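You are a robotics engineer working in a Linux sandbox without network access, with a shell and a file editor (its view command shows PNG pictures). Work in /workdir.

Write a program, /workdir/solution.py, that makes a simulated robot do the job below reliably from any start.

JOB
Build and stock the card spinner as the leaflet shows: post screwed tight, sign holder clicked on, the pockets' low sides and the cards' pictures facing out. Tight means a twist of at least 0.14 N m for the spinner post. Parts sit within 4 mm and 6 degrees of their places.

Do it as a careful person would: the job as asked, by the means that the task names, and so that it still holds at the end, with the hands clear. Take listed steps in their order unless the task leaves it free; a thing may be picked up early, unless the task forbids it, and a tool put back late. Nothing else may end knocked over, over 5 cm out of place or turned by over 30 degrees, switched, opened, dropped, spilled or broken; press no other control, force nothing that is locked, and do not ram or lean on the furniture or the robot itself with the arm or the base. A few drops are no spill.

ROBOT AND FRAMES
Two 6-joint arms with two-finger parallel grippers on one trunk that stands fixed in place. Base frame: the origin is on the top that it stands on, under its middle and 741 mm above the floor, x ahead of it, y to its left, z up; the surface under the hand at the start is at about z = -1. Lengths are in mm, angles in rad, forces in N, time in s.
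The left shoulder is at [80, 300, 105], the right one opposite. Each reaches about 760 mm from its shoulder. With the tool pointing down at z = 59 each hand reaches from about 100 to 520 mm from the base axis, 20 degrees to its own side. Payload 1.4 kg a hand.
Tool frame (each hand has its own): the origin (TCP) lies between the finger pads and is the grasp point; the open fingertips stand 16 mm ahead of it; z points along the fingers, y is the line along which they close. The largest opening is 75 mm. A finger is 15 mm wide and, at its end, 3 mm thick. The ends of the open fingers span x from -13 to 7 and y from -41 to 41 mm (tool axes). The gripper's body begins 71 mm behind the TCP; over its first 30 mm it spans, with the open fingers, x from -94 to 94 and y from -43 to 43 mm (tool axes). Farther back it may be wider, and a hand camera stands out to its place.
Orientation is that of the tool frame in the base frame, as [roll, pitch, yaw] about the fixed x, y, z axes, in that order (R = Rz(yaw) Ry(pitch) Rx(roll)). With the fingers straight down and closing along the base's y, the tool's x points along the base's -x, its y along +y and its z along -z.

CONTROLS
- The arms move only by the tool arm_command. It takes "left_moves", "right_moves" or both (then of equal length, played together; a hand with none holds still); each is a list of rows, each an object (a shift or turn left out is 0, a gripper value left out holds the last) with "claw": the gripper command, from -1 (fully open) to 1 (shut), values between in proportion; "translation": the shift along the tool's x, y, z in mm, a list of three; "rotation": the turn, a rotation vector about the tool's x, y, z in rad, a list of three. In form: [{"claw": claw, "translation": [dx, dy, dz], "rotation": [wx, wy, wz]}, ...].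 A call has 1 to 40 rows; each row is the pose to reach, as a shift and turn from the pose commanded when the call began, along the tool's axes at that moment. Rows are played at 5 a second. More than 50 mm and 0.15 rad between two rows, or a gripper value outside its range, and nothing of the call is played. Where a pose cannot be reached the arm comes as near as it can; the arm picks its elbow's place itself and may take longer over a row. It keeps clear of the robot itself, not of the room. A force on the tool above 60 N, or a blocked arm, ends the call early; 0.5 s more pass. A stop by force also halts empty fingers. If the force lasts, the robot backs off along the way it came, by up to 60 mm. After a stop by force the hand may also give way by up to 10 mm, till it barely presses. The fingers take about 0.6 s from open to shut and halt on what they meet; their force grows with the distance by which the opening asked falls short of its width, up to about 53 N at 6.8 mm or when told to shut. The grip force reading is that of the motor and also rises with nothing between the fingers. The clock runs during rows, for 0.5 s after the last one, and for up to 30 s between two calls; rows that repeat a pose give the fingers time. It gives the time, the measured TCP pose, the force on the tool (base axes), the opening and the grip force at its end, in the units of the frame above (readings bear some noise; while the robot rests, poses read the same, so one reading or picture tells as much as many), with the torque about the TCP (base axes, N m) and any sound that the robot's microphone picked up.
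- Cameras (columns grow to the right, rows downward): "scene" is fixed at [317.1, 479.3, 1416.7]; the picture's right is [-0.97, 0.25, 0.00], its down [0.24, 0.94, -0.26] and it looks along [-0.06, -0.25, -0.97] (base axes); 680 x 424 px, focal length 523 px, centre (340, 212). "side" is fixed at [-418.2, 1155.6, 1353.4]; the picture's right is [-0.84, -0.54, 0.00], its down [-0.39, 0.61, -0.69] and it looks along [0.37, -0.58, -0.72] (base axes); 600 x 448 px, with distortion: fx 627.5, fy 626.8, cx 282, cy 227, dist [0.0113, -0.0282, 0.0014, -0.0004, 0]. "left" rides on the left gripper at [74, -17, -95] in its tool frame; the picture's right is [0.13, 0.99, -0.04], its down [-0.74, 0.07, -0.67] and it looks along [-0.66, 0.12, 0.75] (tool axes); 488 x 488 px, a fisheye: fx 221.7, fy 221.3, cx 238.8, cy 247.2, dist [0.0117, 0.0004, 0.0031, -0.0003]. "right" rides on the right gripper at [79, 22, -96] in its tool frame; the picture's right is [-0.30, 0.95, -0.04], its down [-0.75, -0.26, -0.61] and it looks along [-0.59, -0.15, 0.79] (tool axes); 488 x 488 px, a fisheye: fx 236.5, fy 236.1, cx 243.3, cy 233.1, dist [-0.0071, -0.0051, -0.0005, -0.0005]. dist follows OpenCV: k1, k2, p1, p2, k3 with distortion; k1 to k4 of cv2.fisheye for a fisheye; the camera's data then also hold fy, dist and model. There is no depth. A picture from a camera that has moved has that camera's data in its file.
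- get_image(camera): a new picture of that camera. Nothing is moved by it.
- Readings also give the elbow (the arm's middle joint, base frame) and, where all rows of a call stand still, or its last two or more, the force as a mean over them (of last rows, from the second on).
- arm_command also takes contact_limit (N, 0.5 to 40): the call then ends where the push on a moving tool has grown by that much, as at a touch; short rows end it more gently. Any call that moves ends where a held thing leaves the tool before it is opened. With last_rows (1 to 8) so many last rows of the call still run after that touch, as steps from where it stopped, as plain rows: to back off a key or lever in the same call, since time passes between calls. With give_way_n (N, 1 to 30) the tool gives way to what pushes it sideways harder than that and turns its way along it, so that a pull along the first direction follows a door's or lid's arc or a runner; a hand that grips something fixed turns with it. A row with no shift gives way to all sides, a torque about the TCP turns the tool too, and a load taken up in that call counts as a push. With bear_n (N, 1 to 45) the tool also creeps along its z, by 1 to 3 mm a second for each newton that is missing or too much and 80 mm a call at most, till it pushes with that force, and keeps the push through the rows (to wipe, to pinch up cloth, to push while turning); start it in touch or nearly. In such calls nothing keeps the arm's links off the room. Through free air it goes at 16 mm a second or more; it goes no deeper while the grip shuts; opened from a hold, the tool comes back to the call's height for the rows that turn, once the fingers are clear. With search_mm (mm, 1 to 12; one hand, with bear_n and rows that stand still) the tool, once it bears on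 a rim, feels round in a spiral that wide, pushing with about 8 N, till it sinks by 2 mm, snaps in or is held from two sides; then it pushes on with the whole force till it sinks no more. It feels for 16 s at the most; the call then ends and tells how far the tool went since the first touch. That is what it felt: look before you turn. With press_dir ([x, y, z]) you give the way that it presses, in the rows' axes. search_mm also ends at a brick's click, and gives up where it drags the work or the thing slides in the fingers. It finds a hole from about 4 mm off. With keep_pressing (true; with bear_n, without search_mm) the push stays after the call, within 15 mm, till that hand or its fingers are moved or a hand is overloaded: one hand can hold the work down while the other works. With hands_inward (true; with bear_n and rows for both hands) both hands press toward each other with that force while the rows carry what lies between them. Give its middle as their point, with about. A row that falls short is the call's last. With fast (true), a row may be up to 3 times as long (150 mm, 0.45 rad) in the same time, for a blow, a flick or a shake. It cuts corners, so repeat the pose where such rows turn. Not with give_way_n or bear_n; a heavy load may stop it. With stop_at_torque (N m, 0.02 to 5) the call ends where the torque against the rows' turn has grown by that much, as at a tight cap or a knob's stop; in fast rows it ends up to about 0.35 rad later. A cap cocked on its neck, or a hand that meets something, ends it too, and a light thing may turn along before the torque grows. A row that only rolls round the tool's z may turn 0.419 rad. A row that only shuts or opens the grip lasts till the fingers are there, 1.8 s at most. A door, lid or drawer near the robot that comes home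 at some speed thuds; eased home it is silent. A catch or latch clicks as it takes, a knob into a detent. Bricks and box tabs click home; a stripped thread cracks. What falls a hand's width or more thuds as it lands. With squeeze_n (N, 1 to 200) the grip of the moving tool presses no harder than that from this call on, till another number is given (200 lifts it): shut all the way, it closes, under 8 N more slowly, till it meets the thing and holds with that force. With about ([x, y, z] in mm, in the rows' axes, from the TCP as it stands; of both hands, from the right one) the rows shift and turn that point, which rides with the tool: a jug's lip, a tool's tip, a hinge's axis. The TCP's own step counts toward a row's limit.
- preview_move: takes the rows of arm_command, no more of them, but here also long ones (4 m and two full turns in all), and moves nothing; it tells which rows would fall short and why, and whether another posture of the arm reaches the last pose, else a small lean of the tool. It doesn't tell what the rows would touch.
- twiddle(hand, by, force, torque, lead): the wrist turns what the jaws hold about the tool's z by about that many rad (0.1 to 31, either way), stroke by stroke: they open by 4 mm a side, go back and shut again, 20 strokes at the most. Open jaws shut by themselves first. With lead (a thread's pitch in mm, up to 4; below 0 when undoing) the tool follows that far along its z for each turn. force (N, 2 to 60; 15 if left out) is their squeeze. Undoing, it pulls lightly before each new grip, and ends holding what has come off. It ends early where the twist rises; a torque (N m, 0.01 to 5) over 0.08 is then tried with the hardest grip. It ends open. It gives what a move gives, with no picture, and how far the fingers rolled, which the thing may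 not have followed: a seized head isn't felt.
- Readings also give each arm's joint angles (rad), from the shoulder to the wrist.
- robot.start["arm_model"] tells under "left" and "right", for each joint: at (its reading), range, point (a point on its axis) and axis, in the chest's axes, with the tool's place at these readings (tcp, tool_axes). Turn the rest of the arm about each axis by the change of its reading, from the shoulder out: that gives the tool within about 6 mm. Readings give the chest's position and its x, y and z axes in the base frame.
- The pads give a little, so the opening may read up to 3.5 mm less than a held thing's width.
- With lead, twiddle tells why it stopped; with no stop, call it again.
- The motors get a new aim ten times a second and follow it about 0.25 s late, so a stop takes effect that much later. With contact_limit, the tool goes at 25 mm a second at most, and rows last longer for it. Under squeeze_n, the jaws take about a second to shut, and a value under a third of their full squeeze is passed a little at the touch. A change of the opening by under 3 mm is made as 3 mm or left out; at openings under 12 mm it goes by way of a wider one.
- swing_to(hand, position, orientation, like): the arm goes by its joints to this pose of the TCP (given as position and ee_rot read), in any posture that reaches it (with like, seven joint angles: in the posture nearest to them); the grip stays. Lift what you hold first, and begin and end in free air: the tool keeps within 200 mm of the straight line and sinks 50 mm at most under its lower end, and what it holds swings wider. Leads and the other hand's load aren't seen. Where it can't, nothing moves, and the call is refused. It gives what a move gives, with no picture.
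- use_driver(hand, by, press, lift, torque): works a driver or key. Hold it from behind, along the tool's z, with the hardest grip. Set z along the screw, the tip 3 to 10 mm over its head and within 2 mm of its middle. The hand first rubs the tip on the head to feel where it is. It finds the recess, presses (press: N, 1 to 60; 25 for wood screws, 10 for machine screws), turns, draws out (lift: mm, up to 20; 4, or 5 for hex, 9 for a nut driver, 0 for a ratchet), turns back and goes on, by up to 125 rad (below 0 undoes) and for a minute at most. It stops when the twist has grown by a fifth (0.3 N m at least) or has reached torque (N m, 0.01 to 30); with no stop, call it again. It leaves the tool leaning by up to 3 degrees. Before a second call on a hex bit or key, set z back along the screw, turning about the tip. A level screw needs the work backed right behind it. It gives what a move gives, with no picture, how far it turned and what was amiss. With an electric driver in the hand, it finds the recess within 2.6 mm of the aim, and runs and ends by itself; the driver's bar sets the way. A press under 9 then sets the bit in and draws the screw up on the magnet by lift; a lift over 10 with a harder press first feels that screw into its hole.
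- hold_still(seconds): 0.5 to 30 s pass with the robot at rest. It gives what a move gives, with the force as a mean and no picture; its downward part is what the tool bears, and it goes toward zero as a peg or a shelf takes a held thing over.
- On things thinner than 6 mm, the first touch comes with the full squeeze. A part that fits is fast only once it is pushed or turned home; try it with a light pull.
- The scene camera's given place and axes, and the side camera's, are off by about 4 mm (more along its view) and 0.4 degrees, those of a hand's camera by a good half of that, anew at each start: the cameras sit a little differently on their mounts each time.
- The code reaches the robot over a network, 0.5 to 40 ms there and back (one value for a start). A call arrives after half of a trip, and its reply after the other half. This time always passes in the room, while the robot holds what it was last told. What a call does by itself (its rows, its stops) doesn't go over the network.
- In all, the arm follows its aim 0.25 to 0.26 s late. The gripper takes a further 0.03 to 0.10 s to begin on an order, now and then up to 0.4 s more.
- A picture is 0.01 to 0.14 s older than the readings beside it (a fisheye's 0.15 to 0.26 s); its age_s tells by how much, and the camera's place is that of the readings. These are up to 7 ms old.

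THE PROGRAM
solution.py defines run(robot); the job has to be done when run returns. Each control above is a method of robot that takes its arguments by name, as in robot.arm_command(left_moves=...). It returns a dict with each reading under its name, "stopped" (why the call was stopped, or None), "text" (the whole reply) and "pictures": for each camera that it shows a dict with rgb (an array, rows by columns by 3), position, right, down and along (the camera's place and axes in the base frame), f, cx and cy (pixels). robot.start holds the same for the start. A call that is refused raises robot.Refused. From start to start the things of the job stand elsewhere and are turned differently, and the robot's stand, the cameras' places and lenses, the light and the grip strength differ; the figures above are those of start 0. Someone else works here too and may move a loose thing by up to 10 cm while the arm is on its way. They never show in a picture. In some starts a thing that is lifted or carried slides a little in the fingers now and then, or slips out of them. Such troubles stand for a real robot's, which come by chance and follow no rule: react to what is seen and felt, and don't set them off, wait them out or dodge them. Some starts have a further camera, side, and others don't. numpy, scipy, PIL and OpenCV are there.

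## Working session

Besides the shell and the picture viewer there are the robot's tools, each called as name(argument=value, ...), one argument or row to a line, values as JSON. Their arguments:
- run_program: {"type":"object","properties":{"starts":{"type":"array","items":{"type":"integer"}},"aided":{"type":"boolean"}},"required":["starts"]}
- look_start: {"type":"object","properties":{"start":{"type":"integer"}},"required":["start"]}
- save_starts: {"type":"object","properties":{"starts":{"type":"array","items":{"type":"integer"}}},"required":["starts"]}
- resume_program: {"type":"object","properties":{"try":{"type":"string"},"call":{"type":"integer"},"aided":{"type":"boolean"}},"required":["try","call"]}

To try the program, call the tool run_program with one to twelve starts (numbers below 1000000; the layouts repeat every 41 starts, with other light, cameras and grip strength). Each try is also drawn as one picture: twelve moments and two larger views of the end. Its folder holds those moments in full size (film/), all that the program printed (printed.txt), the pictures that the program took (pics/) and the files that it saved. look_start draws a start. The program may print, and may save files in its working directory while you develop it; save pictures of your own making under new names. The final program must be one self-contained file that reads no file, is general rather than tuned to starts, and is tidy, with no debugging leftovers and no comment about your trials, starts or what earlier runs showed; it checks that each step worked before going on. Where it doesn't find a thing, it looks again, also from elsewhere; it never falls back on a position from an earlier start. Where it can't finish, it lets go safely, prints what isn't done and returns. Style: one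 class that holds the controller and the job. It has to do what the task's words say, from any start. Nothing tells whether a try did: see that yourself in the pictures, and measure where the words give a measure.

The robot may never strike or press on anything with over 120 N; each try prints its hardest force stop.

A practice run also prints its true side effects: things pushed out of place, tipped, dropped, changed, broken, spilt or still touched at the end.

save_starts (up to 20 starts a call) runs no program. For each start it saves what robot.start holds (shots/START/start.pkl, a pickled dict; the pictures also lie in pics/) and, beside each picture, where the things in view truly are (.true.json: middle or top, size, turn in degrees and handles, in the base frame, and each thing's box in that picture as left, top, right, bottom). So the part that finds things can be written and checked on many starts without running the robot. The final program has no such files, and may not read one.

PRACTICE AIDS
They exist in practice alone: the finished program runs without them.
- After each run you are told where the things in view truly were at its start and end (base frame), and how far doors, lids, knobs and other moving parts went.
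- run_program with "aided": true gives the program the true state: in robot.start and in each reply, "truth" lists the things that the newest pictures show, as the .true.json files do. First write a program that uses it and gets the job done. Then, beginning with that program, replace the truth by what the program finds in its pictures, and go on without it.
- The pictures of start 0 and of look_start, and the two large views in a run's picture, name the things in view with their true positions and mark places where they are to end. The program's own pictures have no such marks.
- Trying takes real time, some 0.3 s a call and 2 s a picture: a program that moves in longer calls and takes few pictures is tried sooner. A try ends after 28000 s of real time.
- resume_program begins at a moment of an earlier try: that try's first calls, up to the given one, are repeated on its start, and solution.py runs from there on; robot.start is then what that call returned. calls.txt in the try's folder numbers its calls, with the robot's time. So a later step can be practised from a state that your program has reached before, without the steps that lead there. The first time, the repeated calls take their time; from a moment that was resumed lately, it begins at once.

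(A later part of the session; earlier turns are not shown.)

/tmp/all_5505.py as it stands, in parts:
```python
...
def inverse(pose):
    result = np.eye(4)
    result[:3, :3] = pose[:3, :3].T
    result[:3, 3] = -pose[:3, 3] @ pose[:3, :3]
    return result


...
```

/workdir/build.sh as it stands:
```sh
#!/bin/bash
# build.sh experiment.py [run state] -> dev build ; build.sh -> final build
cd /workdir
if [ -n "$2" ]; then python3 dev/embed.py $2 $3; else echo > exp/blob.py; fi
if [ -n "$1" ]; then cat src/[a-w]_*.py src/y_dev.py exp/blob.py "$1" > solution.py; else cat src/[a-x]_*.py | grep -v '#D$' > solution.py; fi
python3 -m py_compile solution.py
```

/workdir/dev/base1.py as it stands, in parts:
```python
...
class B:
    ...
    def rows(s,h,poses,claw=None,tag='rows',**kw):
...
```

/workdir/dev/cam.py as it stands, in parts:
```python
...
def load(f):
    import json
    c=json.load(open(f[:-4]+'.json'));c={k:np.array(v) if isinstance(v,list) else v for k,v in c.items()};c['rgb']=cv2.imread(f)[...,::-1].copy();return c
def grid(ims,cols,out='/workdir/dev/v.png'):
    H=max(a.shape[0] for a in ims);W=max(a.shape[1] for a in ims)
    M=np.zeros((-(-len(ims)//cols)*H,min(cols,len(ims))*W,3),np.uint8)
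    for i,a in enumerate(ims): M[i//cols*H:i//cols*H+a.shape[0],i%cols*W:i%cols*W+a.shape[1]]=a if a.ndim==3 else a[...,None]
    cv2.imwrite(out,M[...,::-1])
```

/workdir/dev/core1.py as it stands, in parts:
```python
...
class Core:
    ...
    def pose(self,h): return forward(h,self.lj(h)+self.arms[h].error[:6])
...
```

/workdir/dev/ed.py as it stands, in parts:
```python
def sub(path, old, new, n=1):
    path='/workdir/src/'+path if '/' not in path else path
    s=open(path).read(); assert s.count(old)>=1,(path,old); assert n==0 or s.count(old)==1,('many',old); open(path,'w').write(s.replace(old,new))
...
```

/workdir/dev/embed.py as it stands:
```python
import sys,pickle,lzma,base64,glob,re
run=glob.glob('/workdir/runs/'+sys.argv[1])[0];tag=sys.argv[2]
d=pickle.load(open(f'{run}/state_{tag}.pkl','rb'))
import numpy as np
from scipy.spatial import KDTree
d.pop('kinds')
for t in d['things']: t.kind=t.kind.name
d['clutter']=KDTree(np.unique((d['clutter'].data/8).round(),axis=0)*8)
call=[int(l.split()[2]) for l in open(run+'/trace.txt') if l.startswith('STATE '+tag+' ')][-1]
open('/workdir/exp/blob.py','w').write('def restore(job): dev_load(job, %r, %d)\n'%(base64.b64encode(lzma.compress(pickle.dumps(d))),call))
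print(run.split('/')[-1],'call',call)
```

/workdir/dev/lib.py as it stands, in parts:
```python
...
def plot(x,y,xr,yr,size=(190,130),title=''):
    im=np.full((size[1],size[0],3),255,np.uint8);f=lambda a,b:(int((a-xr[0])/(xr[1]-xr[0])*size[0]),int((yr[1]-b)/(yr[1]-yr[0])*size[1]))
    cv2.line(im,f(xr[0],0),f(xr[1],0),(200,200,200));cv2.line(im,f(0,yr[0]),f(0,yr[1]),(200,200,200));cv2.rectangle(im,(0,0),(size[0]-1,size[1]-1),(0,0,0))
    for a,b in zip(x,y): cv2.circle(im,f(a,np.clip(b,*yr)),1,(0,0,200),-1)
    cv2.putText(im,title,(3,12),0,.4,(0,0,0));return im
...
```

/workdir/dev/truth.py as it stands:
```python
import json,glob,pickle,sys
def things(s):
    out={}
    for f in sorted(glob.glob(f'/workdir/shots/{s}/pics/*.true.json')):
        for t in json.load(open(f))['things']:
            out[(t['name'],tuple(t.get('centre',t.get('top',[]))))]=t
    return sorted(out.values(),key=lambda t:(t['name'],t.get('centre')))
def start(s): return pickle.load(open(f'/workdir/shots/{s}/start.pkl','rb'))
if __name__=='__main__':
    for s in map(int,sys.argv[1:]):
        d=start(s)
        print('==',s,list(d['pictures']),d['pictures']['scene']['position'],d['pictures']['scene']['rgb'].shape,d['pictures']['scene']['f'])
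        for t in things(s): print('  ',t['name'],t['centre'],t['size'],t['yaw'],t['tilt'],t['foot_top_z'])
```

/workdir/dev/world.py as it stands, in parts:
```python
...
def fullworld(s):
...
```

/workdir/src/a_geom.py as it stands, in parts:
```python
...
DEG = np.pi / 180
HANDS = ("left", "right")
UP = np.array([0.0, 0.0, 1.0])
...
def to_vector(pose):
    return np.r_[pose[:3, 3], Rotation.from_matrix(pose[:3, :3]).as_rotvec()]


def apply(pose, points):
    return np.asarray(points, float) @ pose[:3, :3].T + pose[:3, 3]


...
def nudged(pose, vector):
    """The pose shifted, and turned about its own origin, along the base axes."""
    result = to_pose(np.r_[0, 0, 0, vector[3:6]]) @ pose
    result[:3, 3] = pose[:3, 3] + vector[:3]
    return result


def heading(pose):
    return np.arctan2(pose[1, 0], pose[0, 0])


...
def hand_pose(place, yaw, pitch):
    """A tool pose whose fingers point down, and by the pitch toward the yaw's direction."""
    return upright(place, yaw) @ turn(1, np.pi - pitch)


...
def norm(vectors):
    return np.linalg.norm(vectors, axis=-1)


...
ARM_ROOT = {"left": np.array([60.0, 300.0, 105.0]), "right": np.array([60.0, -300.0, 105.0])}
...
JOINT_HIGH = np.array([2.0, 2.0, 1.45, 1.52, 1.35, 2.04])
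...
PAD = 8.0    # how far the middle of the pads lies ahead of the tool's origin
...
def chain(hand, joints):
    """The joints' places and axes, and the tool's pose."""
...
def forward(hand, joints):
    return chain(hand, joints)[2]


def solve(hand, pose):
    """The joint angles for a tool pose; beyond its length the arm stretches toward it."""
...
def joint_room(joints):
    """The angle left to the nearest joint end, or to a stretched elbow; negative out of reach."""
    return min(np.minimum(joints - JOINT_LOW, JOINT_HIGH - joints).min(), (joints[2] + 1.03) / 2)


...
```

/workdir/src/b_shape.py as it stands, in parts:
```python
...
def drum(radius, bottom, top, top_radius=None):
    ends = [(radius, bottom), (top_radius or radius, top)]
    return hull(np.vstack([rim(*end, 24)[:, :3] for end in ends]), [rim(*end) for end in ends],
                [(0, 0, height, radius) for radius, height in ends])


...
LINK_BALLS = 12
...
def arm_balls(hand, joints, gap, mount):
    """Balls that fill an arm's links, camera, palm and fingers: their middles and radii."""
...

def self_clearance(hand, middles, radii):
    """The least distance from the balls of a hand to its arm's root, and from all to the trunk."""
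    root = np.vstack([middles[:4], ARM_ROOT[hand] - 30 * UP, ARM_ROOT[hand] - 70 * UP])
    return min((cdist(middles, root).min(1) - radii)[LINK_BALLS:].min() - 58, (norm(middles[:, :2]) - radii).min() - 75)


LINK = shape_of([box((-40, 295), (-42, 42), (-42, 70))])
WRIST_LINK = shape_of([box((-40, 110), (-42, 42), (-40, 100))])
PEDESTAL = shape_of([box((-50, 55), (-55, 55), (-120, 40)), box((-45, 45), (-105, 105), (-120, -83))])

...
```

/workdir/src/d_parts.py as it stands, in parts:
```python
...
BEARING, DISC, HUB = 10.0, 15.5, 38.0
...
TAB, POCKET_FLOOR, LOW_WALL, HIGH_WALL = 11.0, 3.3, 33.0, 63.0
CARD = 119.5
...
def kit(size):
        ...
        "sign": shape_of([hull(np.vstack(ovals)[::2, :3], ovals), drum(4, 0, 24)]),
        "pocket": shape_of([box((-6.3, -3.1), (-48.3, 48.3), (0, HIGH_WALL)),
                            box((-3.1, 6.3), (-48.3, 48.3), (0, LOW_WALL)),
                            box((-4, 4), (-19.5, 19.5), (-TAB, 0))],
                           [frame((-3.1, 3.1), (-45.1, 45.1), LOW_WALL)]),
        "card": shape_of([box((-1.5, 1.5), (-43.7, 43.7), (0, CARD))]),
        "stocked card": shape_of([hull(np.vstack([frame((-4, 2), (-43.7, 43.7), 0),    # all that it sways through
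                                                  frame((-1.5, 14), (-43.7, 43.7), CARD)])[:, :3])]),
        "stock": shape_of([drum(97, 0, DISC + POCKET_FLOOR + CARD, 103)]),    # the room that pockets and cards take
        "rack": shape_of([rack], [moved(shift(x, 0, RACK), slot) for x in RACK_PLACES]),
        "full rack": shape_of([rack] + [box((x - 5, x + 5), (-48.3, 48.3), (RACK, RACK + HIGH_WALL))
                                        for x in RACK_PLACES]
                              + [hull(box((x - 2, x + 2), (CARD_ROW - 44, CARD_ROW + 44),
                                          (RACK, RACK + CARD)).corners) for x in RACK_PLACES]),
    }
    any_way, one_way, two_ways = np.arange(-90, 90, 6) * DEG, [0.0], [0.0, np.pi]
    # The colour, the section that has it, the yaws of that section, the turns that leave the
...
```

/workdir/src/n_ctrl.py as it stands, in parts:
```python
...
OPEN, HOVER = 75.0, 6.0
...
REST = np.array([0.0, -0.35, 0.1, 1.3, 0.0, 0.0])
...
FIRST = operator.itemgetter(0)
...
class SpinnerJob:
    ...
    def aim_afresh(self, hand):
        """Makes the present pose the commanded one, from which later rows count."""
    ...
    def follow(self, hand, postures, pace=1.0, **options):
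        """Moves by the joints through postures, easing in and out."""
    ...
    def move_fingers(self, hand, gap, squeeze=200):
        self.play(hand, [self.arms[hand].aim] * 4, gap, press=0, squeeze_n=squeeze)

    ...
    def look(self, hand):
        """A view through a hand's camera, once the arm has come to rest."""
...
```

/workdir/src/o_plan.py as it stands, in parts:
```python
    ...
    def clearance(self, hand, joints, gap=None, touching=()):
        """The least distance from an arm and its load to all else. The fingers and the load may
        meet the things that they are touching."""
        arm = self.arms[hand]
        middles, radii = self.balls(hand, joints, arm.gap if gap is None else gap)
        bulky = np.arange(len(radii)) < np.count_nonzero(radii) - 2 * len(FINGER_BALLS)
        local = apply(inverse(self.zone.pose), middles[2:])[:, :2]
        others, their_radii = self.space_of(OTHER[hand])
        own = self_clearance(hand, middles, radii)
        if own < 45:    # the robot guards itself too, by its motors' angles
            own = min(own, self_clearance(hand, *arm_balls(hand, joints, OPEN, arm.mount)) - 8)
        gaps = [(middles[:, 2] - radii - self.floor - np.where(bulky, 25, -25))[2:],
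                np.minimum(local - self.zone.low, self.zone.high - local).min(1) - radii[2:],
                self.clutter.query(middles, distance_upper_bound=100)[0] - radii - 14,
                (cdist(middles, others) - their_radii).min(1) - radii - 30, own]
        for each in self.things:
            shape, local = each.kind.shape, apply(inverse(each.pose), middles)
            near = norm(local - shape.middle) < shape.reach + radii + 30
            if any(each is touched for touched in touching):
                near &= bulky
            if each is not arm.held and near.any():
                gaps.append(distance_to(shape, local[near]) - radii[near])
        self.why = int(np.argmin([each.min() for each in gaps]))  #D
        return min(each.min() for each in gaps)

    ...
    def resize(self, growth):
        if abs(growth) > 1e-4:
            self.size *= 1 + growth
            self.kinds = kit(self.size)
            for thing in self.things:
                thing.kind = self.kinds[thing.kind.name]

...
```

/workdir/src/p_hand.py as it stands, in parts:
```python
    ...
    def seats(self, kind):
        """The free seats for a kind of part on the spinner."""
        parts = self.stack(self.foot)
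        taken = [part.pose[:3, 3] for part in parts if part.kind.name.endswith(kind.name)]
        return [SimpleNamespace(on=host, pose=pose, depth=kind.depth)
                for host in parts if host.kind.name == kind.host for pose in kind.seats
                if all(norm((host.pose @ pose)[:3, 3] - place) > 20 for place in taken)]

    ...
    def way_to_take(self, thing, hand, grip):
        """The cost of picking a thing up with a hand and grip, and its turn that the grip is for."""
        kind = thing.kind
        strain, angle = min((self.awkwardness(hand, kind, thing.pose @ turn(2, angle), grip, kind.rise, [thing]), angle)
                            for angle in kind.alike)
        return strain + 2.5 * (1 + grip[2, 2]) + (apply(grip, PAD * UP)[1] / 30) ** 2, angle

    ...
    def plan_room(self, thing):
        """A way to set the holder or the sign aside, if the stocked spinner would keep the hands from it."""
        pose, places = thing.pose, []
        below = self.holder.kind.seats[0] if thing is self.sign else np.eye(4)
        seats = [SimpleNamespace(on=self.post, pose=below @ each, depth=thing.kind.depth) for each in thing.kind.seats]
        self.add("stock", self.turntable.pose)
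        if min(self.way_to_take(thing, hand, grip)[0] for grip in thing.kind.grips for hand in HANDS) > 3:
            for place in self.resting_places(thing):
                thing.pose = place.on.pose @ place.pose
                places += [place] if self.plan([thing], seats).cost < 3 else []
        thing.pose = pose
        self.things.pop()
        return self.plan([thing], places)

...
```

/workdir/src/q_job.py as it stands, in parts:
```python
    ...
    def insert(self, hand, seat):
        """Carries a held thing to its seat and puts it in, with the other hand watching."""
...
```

```bash
cd /workdir/dev && cat > t23.py <<'E'
from world import *
for s in map(int,sys.argv[1:]):
  job=fullworld(s);print(s,'foot',job.foot.pose[:2,3],[ (t.pose[:2,3].round(),round(heading(t.pose)/DEG)) for t in job.pockets])
  for L in([job.bearing],[job.turntable],[job.post]):
    for t in L:
      seat=job.seats(t.kind)[0];t.pose=seat.on.pose@seat.pose;t.on=seat.on
  for t in job.pockets:
    W=sorted([(job.way_to_take(t,h,g)[0],h,g) for g in t.kind.grips for h in HANDS],key=FIRST)
    print(' ',sum(w[0]<9 for w in W),' '.join('%s%.1f/p%d/y%d'%(h[0],c,round(np.arctan2(-g[2,0],-g[2,2])/DEG),apply(g,PAD*UP)[1]) for c,h,g in W[:7]))
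E
python3 t23.py 36 40; python3 -c "
from lib import *
import truth
S=truth.start(36);P=S['pictures'];print(P.keys())
cv2.imwrite('v.png',cv2.resize(P['scene']['rgb'][60:330,150:560,::-1],None,fx=2,fy=2,interpolation=cv2.INTER_CUBIC))"
```

```text
36 foot [248.23 330.46] [(array([161., 150.]), 13), (array([204., 161.]), 13), (array([247., 171.]), 13), (array([290., 181.]), 13), (array([333., 191.]), 13)]
  1 r3.9/p16/y-32 linf/p-40/y0 rinf/p-40/y0 linf/p-32/y0 rinf/p-32/y0 linf/p-24/y0 rinf/p-24/y0
  11 l0.9/p8/y16 l1.4/p16/y0 l1.5/p8/y0 l2.3/p8/y32 l2.6/p24/y-16 r2.6/p8/y-32 l3.1/p0/y32
  28 l0.2/p16/y0 l0.3/p24/y0 l0.5/p16/y16 l0.5/p32/y0 l0.6/p24/y16 l0.8/p32/y-16 l0.8/p32/y16
  16 l0.2/p16/y0 l0.7/p24/y0 l0.8/p32/y-16 l0.9/p8/y16 l1.1/p-8/y16 l1.5/p8/y0 l1.6/p24/y-16
  25 l0.2/p16/y0 l0.3/p24/y0 l0.7/p-8/y16 l0.7/p-8/y0 l0.8/p8/y16 l0.8/p32/y-16 l0.9/p16/y16
40 foot [247.47 396.37] [(array([146., 147.]), 16), (array([188., 158.]), 16), (array([229., 170.]), -163), (array([270., 182.]), 16), (array([312., 194.]), 16)]
  6 r1.9/p48/y15 r2.0/p40/y0 r2.3/p40/y15 r2.9/p48/y31 r3.5/p56/y15 r4.3/p56/y31 linf/p-40/y0
  8 l1.9/p8/y15 l2.2/p8/y0 r2.5/p8/y-31 r2.8/p16/y0 r3.0/p8/y-15 r3.0/p16/y-15 r3.2/p16/y15
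  29 l0.5/p16/y0 l0.6/p24/y0 l0.7/p16/y-15 l0.9/p8/y-15 l0.9/p24/y-15 l1.1/p32/y0 l1.4/p32/y15
  31 l0.5/p16/y0 l0.6/p24/y0 l0.8/p16/y15 l0.8/p8/y15 l0.9/p24/y15 l1.1/p32/y0 l1.4/p32/y-15
  33 l0.3/p16/y0 l0.3/p24/y0 l0.5/p16/y15 l0.5/p32/y0 l0.6/p24/y15 l0.7/p8/y15 l0.8/p32/y-15
dict_keys(['scene', 'right', 'left', 'side'])
```

View /workdir/dev/v.png

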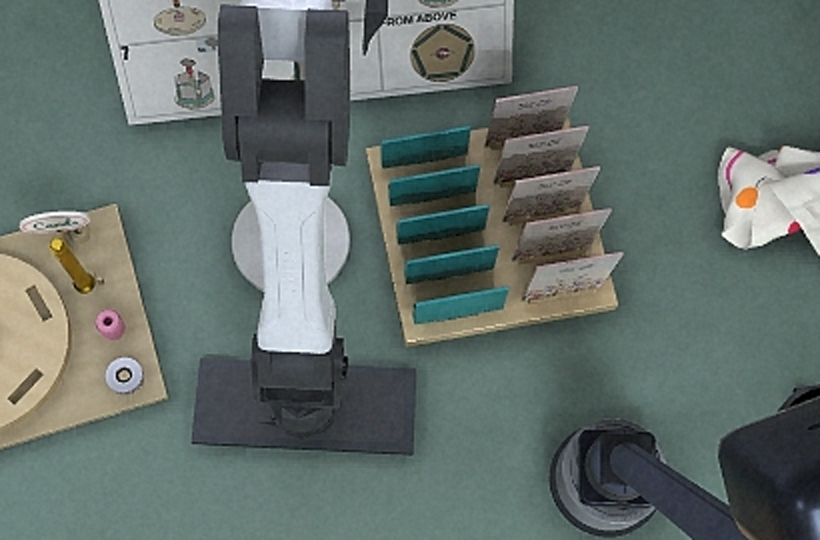

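```bash
cd /workdir && cat > exp/e11.py <<'E'
def experiment(job):
    import re
    hand='left'; arm=job.arms[hand]
    for h, a in job.arms.items():
        raised = solve(h, nudged(a.read, np.r_[0, 0, 45, -0.14 * chain(h, a.joints)[1][1]]))
        job.follow(h, [np.minimum(raised, JOINT_HIGH), np.r_[a.joints[0], REST[1:]]], gap=OPEN)
    job.aim_afresh(hand); out=[]; job.look(hand)
    for gap in (75, 20):
      job.move_fingers(hand, gap); n=0
      while n<450:
        sw,z,yaw,pitch=job.rng.uniform([-1.25,15,-np.pi,-0.5],[1.25,190,np.pi,0.9])
        T=[hand_pose(np.r_[ARM_ROOT[hand][:2]+r*np.array([np.cos(sw),np.sin(sw)]),z],yaw,pitch) for r in np.linspace(260,65,40)]
        J=np.array([solve(hand,t) for t in T])
        if min(joint_room(j) for j in J[:24])<0.02: continue
        n+=1; rows=[]
        for t in T:
            v=to_vector(inverse(arm.sent)@t).tolist(); rows.append({'translation':v[:3],'rotation':v[3:]})
        try: t=job.robot.preview_move(left_moves=rows)['text']
        except Exception as x: t='ERR '+str(x)
        out.append((J,t,gap))
    pickle.dump((out,arm.mount),open('prev.pkl','wb'))
E
./build.sh exp/e11.py
```

```text
(no output)
```

run_program(
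  starts=[150],
  aided=true,
)

```text
start 150: the program ran to its end; ended at 18 s after 907 calls; force stops 0; side effects: none; picture: runs/030_start150/film.png
truly, at the start (base frame, mm): thrust bearing middle [213.0, 217.0, 7.0], turned -59.0 degrees; spinner turntable middle [253.0, 356.0, 20.0], turned 66.0 degrees; oval sign middle [362.0, 247.0, 31.0], turned -55.0 degrees; card pocket middle [263.0, -176.0, 33.0], turned 103.0 degrees; sleeved greeting middle [282.0, -274.0, 62.0], turned -77.0 degrees; card pocket middle [302.0, -167.0, 33.0], turned 103.0 degrees; sleeved greeting middle [322.0, -264.0, 62.0], turned -77.0 degrees; card pocket middle [342.0, -157.0, 33.0], turned 103.0 degrees; sleeved greeting middle [362.0, -255.0, 62.0], turned -77.0 degrees; card pocket middle [382.0, -148.0, 33.0], turned 103.0 degrees; sleeved greeting middle [408.0, -244.0, 62.0], turned -77.0 degrees; card pocket middle [422.0, -138.0, 33.0], turned 103.0 degrees; sleeved greeting middle [442.0, -236.0, 62.0], turned -77.0 degrees; spinner post middle [328.0, 233.0, 54.0], turned -33.0 degrees; sign holder middle [274.0, 218.0, 16.0], turned -146.0 degrees; pocket rack middle [353.0, -204.0, 8.0], turned -77.0 degrees
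truly, at the end (base frame, mm): thrust bearing middle [213.0, 217.0, 7.0], turned -59.0 degrees; spinner turntable middle [253.0, 356.0, 20.0], turned 66.0 degrees; oval sign middle [362.0, 247.0, 31.0], turned -55.0 degrees; card pocket middle [263.0, -176.0, 33.0], turned 103.0 degrees; sleeved greeting middle [282.0, -274.0, 62.0], turned -77.0 degrees; card pocket middle [302.0, -167.0, 33.0], turned 103.0 degrees; sleeved greeting middle [322.0, -264.0, 62.0], turned -77.0 degrees; card pocket middle [342.0, -157.0, 33.0], turned 103.0 degrees; sleeved greeting middle [362.0, -255.0, 62.0], turned -77.0 degrees; card pocket middle [382.0, -148.0, 33.0], turned 103.0 degrees; sleeved greeting middle [408.0, -244.0, 62.0], turned -77.0 degrees; card pocket middle [422.0, -138.0, 33.0], turned 103.0 degrees; sleeved greeting middle [442.0, -236.0, 62.0], turned -77.0 degrees; spinner post middle [328.0, 233.0, 54.0], turned -33.0 degrees; sign holder middle [274.0, 218.0, 16.0], turned -146.0 degrees; turntable board middle [261.0, 325.0, 6.0], turned -76.0 degrees
```

```bash
cd /workdir/dev && rm -f v.png && cat > t22.py <<'E'
from lib import *
import re,collections
D,mount=pickle.load(open('/workdir/runs/030_start150/prev.pkl','rb'));root=ARM_ROOT['left'];B=[];C=collections.Counter()
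for J,t,gap in D:
    m=re.search(r'rows? (\d+)[^:;]*: ([a-z][^;,)]*)',t);C[m and m[2]]+=1
    if m and 'body' in m[2] and int(m[1])>1: B.append(np.r_[J[int(m[1])-2:int(m[1])].mean(0),gap])
B=np.array(B);print(C,mount[:3,3]);pickle.dump((B,mount),open('/tmp/B.pkl','wb'))
out=[]
for b in B:
    m,rad=arm_balls('left',b[:6],b[6],mount);own=np.vstack([m[:4],root-30*UP,root-70*UP]);d=(cdist(m,own)-rad[:,None]-58)[12:];k=np.unravel_index(d.argmin(),d.shape)
    out.append([b[6],d.min(),*k,*(m[12+k[0]]-root),(norm(m[:,:2])-rad).min()-75,b[0]])
out=np.array(out);ims=[]
for g in (75,20):
  for nm,lo,hi in(('cam',0,7),('palm',7,40),('finger',40,999)):
    k=(out[:,0]==g)&(out[:,2]>=lo)&(out[:,2]<hi)&(out[:,7]>10);print(g,nm,k.sum(),np.percentile(out[k,1],[0,10,50,90,100]) if k.any() else '')
    ims.append(plot(out[k,8],out[k,1],(-1.3,1.3),(-40,60),title=nm+str(g)));ims.append(plot(out[k,6],out[k,1],(-100,150),(-40,60)))
grid(ims,6)
E
python3 t22.py
```

```text
Counter({"the arm would meet the robot's body": 706, 'joint 4 at its end (1 is at the shoulder': 169, None: 18, 'joint 6 at its end (1 is at the shoulder': 6, 'joint 4': 1}) [ 81.98 -17.43 -97.47]
75 cam 121 [-32.43 -26.22 -16.12  -6.66  43.35]
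75 palm 3 [-9.39 -9.31 -9.01 -8.43 -8.28]
75 finger 236 [-28.55 -23.38 -16.64  -9.52  29.3 ]
20 cam 110 [-33.04 -27.77 -16.49  -9.35  20.25]
20 palm 19 [-16.14 -15.74 -10.67  14.82  21.42]
20 finger 200 [-27.67 -23.51 -14.74  -9.66  14.58]
```

View /workdir/dev/v.png

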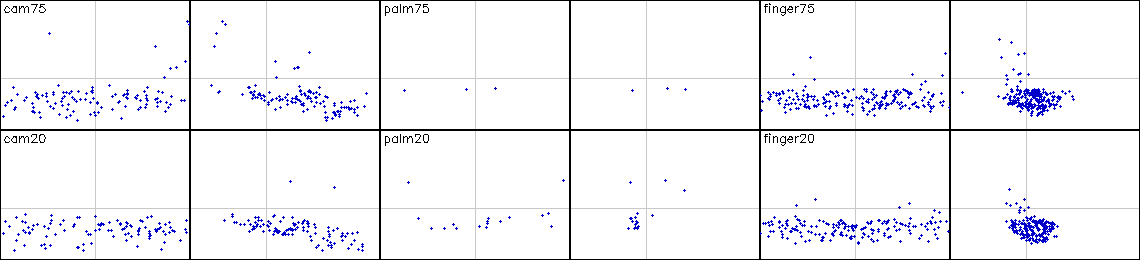

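```bash
cd /workdir/dev && cat > t22.py <<'E'
from lib import *
B,mount=pickle.load(open('/tmp/B.pkl','rb'));root=ARM_ROOT['left'];out=[]
for b in B:
    m,rad=arm_balls('left',b[:6],b[6],mount);own=np.vstack([m[:4],root-30*UP,root-70*UP]);d=(cdist(m,own)-rad[:,None]-58)[12:];k=np.unravel_index(d.argmin(),d.shape)
    q=m-root;pl=(norm(np.maximum(abs(q-[0,0,-100])-[45,105,17],0))-rad)[12:]
    T=forward('left',b[:6])
    out.append([b[6],d.min(),*k,*(m[12+k[0]]-root),(norm(m[:,:2])-rad).min()-75,pl.min(),*(T[:3,3]-root),*b[:6]*10])
out=np.array(out);np.set_printoptions(precision=0)
k=(out[:,1]>-5)&(out[:,7]>10);print(k.sum());print(out[k][:,1:].round().astype(int)[::2]);print(np.percentile(out[:,8],[0,2,5,10]),np.percentile(out[(out[:,7]<10)&(out[:,1]>-5),7],[0,50,100]))
j=np.array([-0.7,-0.69,1.12,0.76,0.37,-0.59]);print(self_clearance('left',*arm_balls('left',j,51,mount)))
d=pickle.load(open('/workdir/runs/028_start150/log.pkl','rb'))
for l in d['log']:
  if 'would meet' in l[4]['text']: j=l[3];m,rad=arm_balls('left',j,51,mount);own=np.vstack([m[:4],root-30*UP,root-70*UP]);d=(cdist(m,own)-rad[:,None]-58)[12:];print(j*100,d.min(),np.unravel_index(d.argmin(),d.shape));break
E
python3 t22.py
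```

```text
40
[[   8    0    1   85   30   42  178   -4   74   92  -84   11   -1    9   11   -1   -3]
 [  18   53    0   -3  104   -9  199    0   63  128  -68   16    0    8   11   -3   -6]
 [  -3  103    0   32   75   -7  106   -2   55  137  -71   10   -4    9   10   -1   13]
 [  13    0    0   94   31   13   89   13   55  132  -77   12   -5   10    9    1   -5]
 [  -5   93    0   56   49  -26  103   -1   53  148  -87    9   -5   10   10    0   17]
 [   8    0    1   73   50   42  167    1   50  117  -79   13   -1    8   10   -1   -3]
 [  24    0    5   49   87  -68   79   -3  189   98  -74    8   -7   12    4   -6    7]
 [  19   53    0    0  103   -1   96    9   60  129  -65   12   -4    9   10    1   -6]
 [  20    0    1   83   39   57   99   23   42  126  -46   14   -4    8   11    0   -4]
 [   2   51    0   45  -75  -10   25   -1   53 -143  -72   -8   -4    9   10   -1  -13]
 [  29   49    0   32  103  -35  150    7   92  158  -86   16   -2   10    9   -3  -14]
 [  41    0    0    6  123  -54   83   16  119  206  -71   13   -5   11    4   -5    6]
 [  21   38    0   54  119   26   97    5  157   82  -85   12   -4   12    8   -5  -16]
 [  15   51    0   44   84  -22  122   10   94  100  -77   15   -3   10   10   -3  -11]
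 [  20   36    0   87  -61  -20   92   28  125  -87  -83   -9   -7   11    8    5  -10]
 [   2   51    0   49  -69  -20   43    1   59 -107  -85   -8   -6   11   10    1  -13]
 [   0  103    0   47   70   -7  144   -1   37  111  -68    6   -3   10   11    2    8]
 [   3   53    0   21   85  -13   86   -2   47  113  -77   15   -5   10   10    0   -9]
 [  14   38    0   13 -112   50   28    4   82 -122  -89  -16   -7   12    9    7  -14]
 [  -3   49    0   36   74   -8   63   10   72   99  -75   12   -6   10   11    1  -16]]
[-4. -2.  3. 11.] [-50. -10.   9.]
7.991116352791678
[-70. -68. 112.  70.  37. -59.] 15.236902481199223 (np.int64(0), np.int64(0))
```

```bash
cd /workdir/dev && cat > t22.py <<'E'
from lib import *
B,mount=pickle.load(open('/tmp/B.pkl','rb'));root=ARM_ROOT['left'];out=[]
B=np.vstack([B,[-.7,-.68,1.12,.70,.37,-.59,51]])
for b in B:
    m,rad=arm_balls('left',b[:6],b[6],mount);own=np.vstack([m[:4],root-30*UP,root-70*UP]);D=(cdist(m,own)-rad[:,None]-58);d=D[12:]
    q=m-root;pl=(norm(np.maximum(abs(q-[0,0,-100])-[45,105,17],0))-rad)[12:]
    out.append([d.min(),pl.min(),(norm(m[:,:2])-rad).min()-75,*D[9:12].min(1),D[19:52].min(),D[52:].min(),*b[:6]*100])
out=np.array(out);np.set_printoptions(precision=0)
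k=(out[:,0]>-5)&(out[:,1]>12)&(out[:,2]>10);print(k.sum());print(out[k].round().astype(int))
E
python3 t22.py
```

```text
9
[[ 13  13  89  85  61 112  32  26 123 -46  98  91   8 -53]
 [ 43  14  70  62  54 109  66  53 126 -54 109  59 -75  97]
 [ 20  23  99 105  78 131  34  27 137 -41  83 111   2 -45]
 [ 16  22  94  68  36  86  35  16 -61 -41 106  95 -87 161]
 [ 41  16  83  62  69 124  84  87 129 -48 109  38 -51  64]
 [ 16  24 201 124  94 143  48  35 153  -2  69 130 -12 -28]
 [ 20  28  92  53  24  77  20  22 -91 -70 114  82  48 -97]
 [ -5  21  75  50  49 104  63  85 -95 -65 115  43 -20  26]
 [ 15  31 124  57  39  92  40  41 -70 -68 112  70  37 -59]]
```

```bash
cd /workdir && cat > /tmp/e.py <<'E'
import sys,re; sys.path.insert(0,'/workdir/dev')
from ed import *
s=open('/workdir/src/b_shape.py').read()
a=s.index('def self_clearance');b=s.index('LINK = shape_of')
s=s[:a]+'''def self_clearance(hand, middles, radii):
    """The room between the balls of an arm and its own root, that root's plate, and the trunk."""
    root = np.vstack([middles[:4], ARM_ROOT[hand] - 30 * UP, ARM_ROOT[hand] - 70 * UP])
    to_plate = norm(np.maximum(abs(middles - ARM_ROOT[hand] + 100 * UP) - [45, 105, 17], 0)) - 30
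    to_own = np.minimum(cdist(middles, root).min(1) - 54, to_plate) - radii
    return min(to_own[LINK_BALLS:].min(), (norm(middles[:, :2]) - radii).min() - 82)


'''+s[b:]
open('/workdir/src/b_shape.py','w').write(s)
sub('o_plan.py','OPEN, arm.mount)) - 8)','OPEN, arm.mount)))')
sub('p_hand.py','for hand in HANDS) > 3:','for hand in HANDS) > 2.6:')
sub('d_parts.py','drum(97, 0, DISC + POCKET_FLOOR + CARD, 103)','drum(98, 0, DISC + POCKET_FLOOR + CARD, 104)')
E
python3 /tmp/e.py && ./build.sh exp/e10.py && cd dev && export OMP_NUM_THREADS=1 OPENBLAS_NUM_THREADS=1 && (timeout 560 python3 t2.py x 27 22 1 > /tmp/p0.txt 2>&1 & timeout 560 python3 t2.py x 40 36 16 28 6 > /tmp/p1.txt 2>&1; wait); sort -n /tmp/p0.txt /tmp/p1.txt; python3 t23.py 36 40 | head -2
```

```text
 1 93 l0|l0|l1|l0>boardl0l1(-48)l1(-60)l2(-96)l3|l3l3(36)r3(72)r3(72)r2|l1|l1| 32
 6 90 l0|l0|l0|l0l0l1(-48)l0(-72)l0|l1l1(48)l1(72)l1(60)l1|l0|l1| 22
16 93 l0|l0|l0|l0l0l1l2(108)l1|l1(-72)l2(-60)l2(-72)l3(-48)l3|l1|l2>rackl1| 26
22 99 l1|l1|r1|r1r1(84)r0r1(138/144)r0|r3r3r4(72)r3r2>rackr2|r1|l2| 29
27 99 l0|l0|l1|l1l1r1r2(-108)r2|r3l2(-48)r3r2>rackl2r2>rack(84)r2|l1|l1| 58
28 99 r0|l1|r1|r0r1r1(-150/-156)r1r2|r2(-60)r2(-72)r2(-72)r2(-48)r3|r1|l2>boardr2| 33
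36 90 l0|l0|l0|l0l1l1(-48)l0(-72)l2|l1(36)l0(72)l0(72)l0(84)l0|l0|l0>boardl1| 27
40 90 l0|l0|l0|l0l1l0l2(-84)l2|l1l1(-72)l0(-72)l0(-72)l0|l0|l0>boardl1| 24
36 foot [248.23 330.46] [(array([161., 150.]), 13), (array([204., 161.]), 13), (array([247., 171.]), 13), (array([290., 181.]), 13), (array([333., 191.]), 13)]
  2 l1.5/p8/y0 r3.9/p16/y-32 linf/p-40/y0 rinf/p-40/y0 linf/p-32/y0 rinf/p-32/y0 linf/p-24/y0
```

```bash
cd /workdir && grep -hE "^(left|right) \[" runs/028*/trace.txt | awk 'NR%4==3||NR%4==0' | cut -c1-80 | head -16; cd dev; sed -e "s/^for s in .*/for s in [int(x) for x in sys.argv[2:]]:/" -e "s/    if not job: .*/    R=np.random.default_rng(int(sys.argv[1])+s)\n    for h in HANDS: job.arms[h].error=arm_error(h,np.r_[R.normal(size=6)*[.3,.3,.4,3,1.5,1.5]*DEG,np.zeros(9)])\n    for t in job.pockets+job.cards: t.pose=t.pose@turn(2,np.pi*(R.random()<.3))/" t2.py > t24.py; export OMP_NUM_THREADS=1 OPENBLAS_NUM_THREADS=1; nohup sh -c 'for k in 100 200; do python3 t24.py $k $(seq 0 40); done' > /tmp/p24.txt 2>&1 &
```

```text
left [ 0.15  0.13 -0.35 -0.8   0.01  0.57] [-5.26  0.03 -0.22] [-2.53 -0.57  1.6
right [-0.24  0.12  0.07  0.35  1.37 -0.82] [ 2.22 -0.03  0.89] [-0.47  0.42  1.
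left [ 0.1   0.36  0.74 -1.89  0.2   2.24] [-5.62 -0.65  6.01] [ 0.69  0.07 -0.2
right [-0.47  0.6   0.32  1.84  1.69 -5.07] [8.97 0.65 3.07] [ 2.17  2.16 -0.58]
left [-0.29  0.12  0.1   2.85  1.43 -2.7 ] [11.52  0.08 -1.2 ] [-2.15 -0.27 -3.8
right [0.15 0.05 0.19 0.31 0.05 0.3 ] [ 2.63 -0.08  0.44] [-2.27  0.85 -0.71] 25
left [ 0.23  0.56 -0.36 -2.95 -0.22  0.01] [-13.91  -0.63   3.7 ] [2.52 0.06 0.8
right [-0.28  0.47 -0.25 -2.13  0.67 -3.98] [-10.26   0.63   3.43] [ 0.41  1.46 
left [ 0.22  0.07 -0.07 -1.45 -1.41 -0.97] [-5.21 -0.04  0.65] [-0.4  -1.1  -0.5
right [-0.01  0.59 -0.26 -0.09 -0.53 -3.64] [-2.83  0.04  2.83] [ 0.48  1.83 -1.
left [ 0.14 -0.05 -0.19 -1.38 -1.12 -1.43] [-5.27 -0.04  0.3 ] [-1.17 -0.56 -1.2
right [ 0.1   0.31 -0.32 -2.16 -1.41 -0.17] [-11.69   0.04   1.64] [-1.38  3.83 
left [ 0.21  0.29 -0.25 -0.16 -0.44  0.24] [-2.13  0.3   0.88] [ 0.76  0.11 -0.6
right [-0.27  0.39  0.32 -0.29  1.4  -2.74] [ 0.26 -0.3   3.58] [-0.27 -1.63  0.
left [-0.38  0.79 -0.45 -4.62  0.19  0.22] [-19.15  -0.76   4.71] [-0.95  1.    
right [ 0.2   0.37  0.01  2.15 -1.32 -0.14] [6.54 0.76 1.16] [-0.45 -2.23 -0.48]
```

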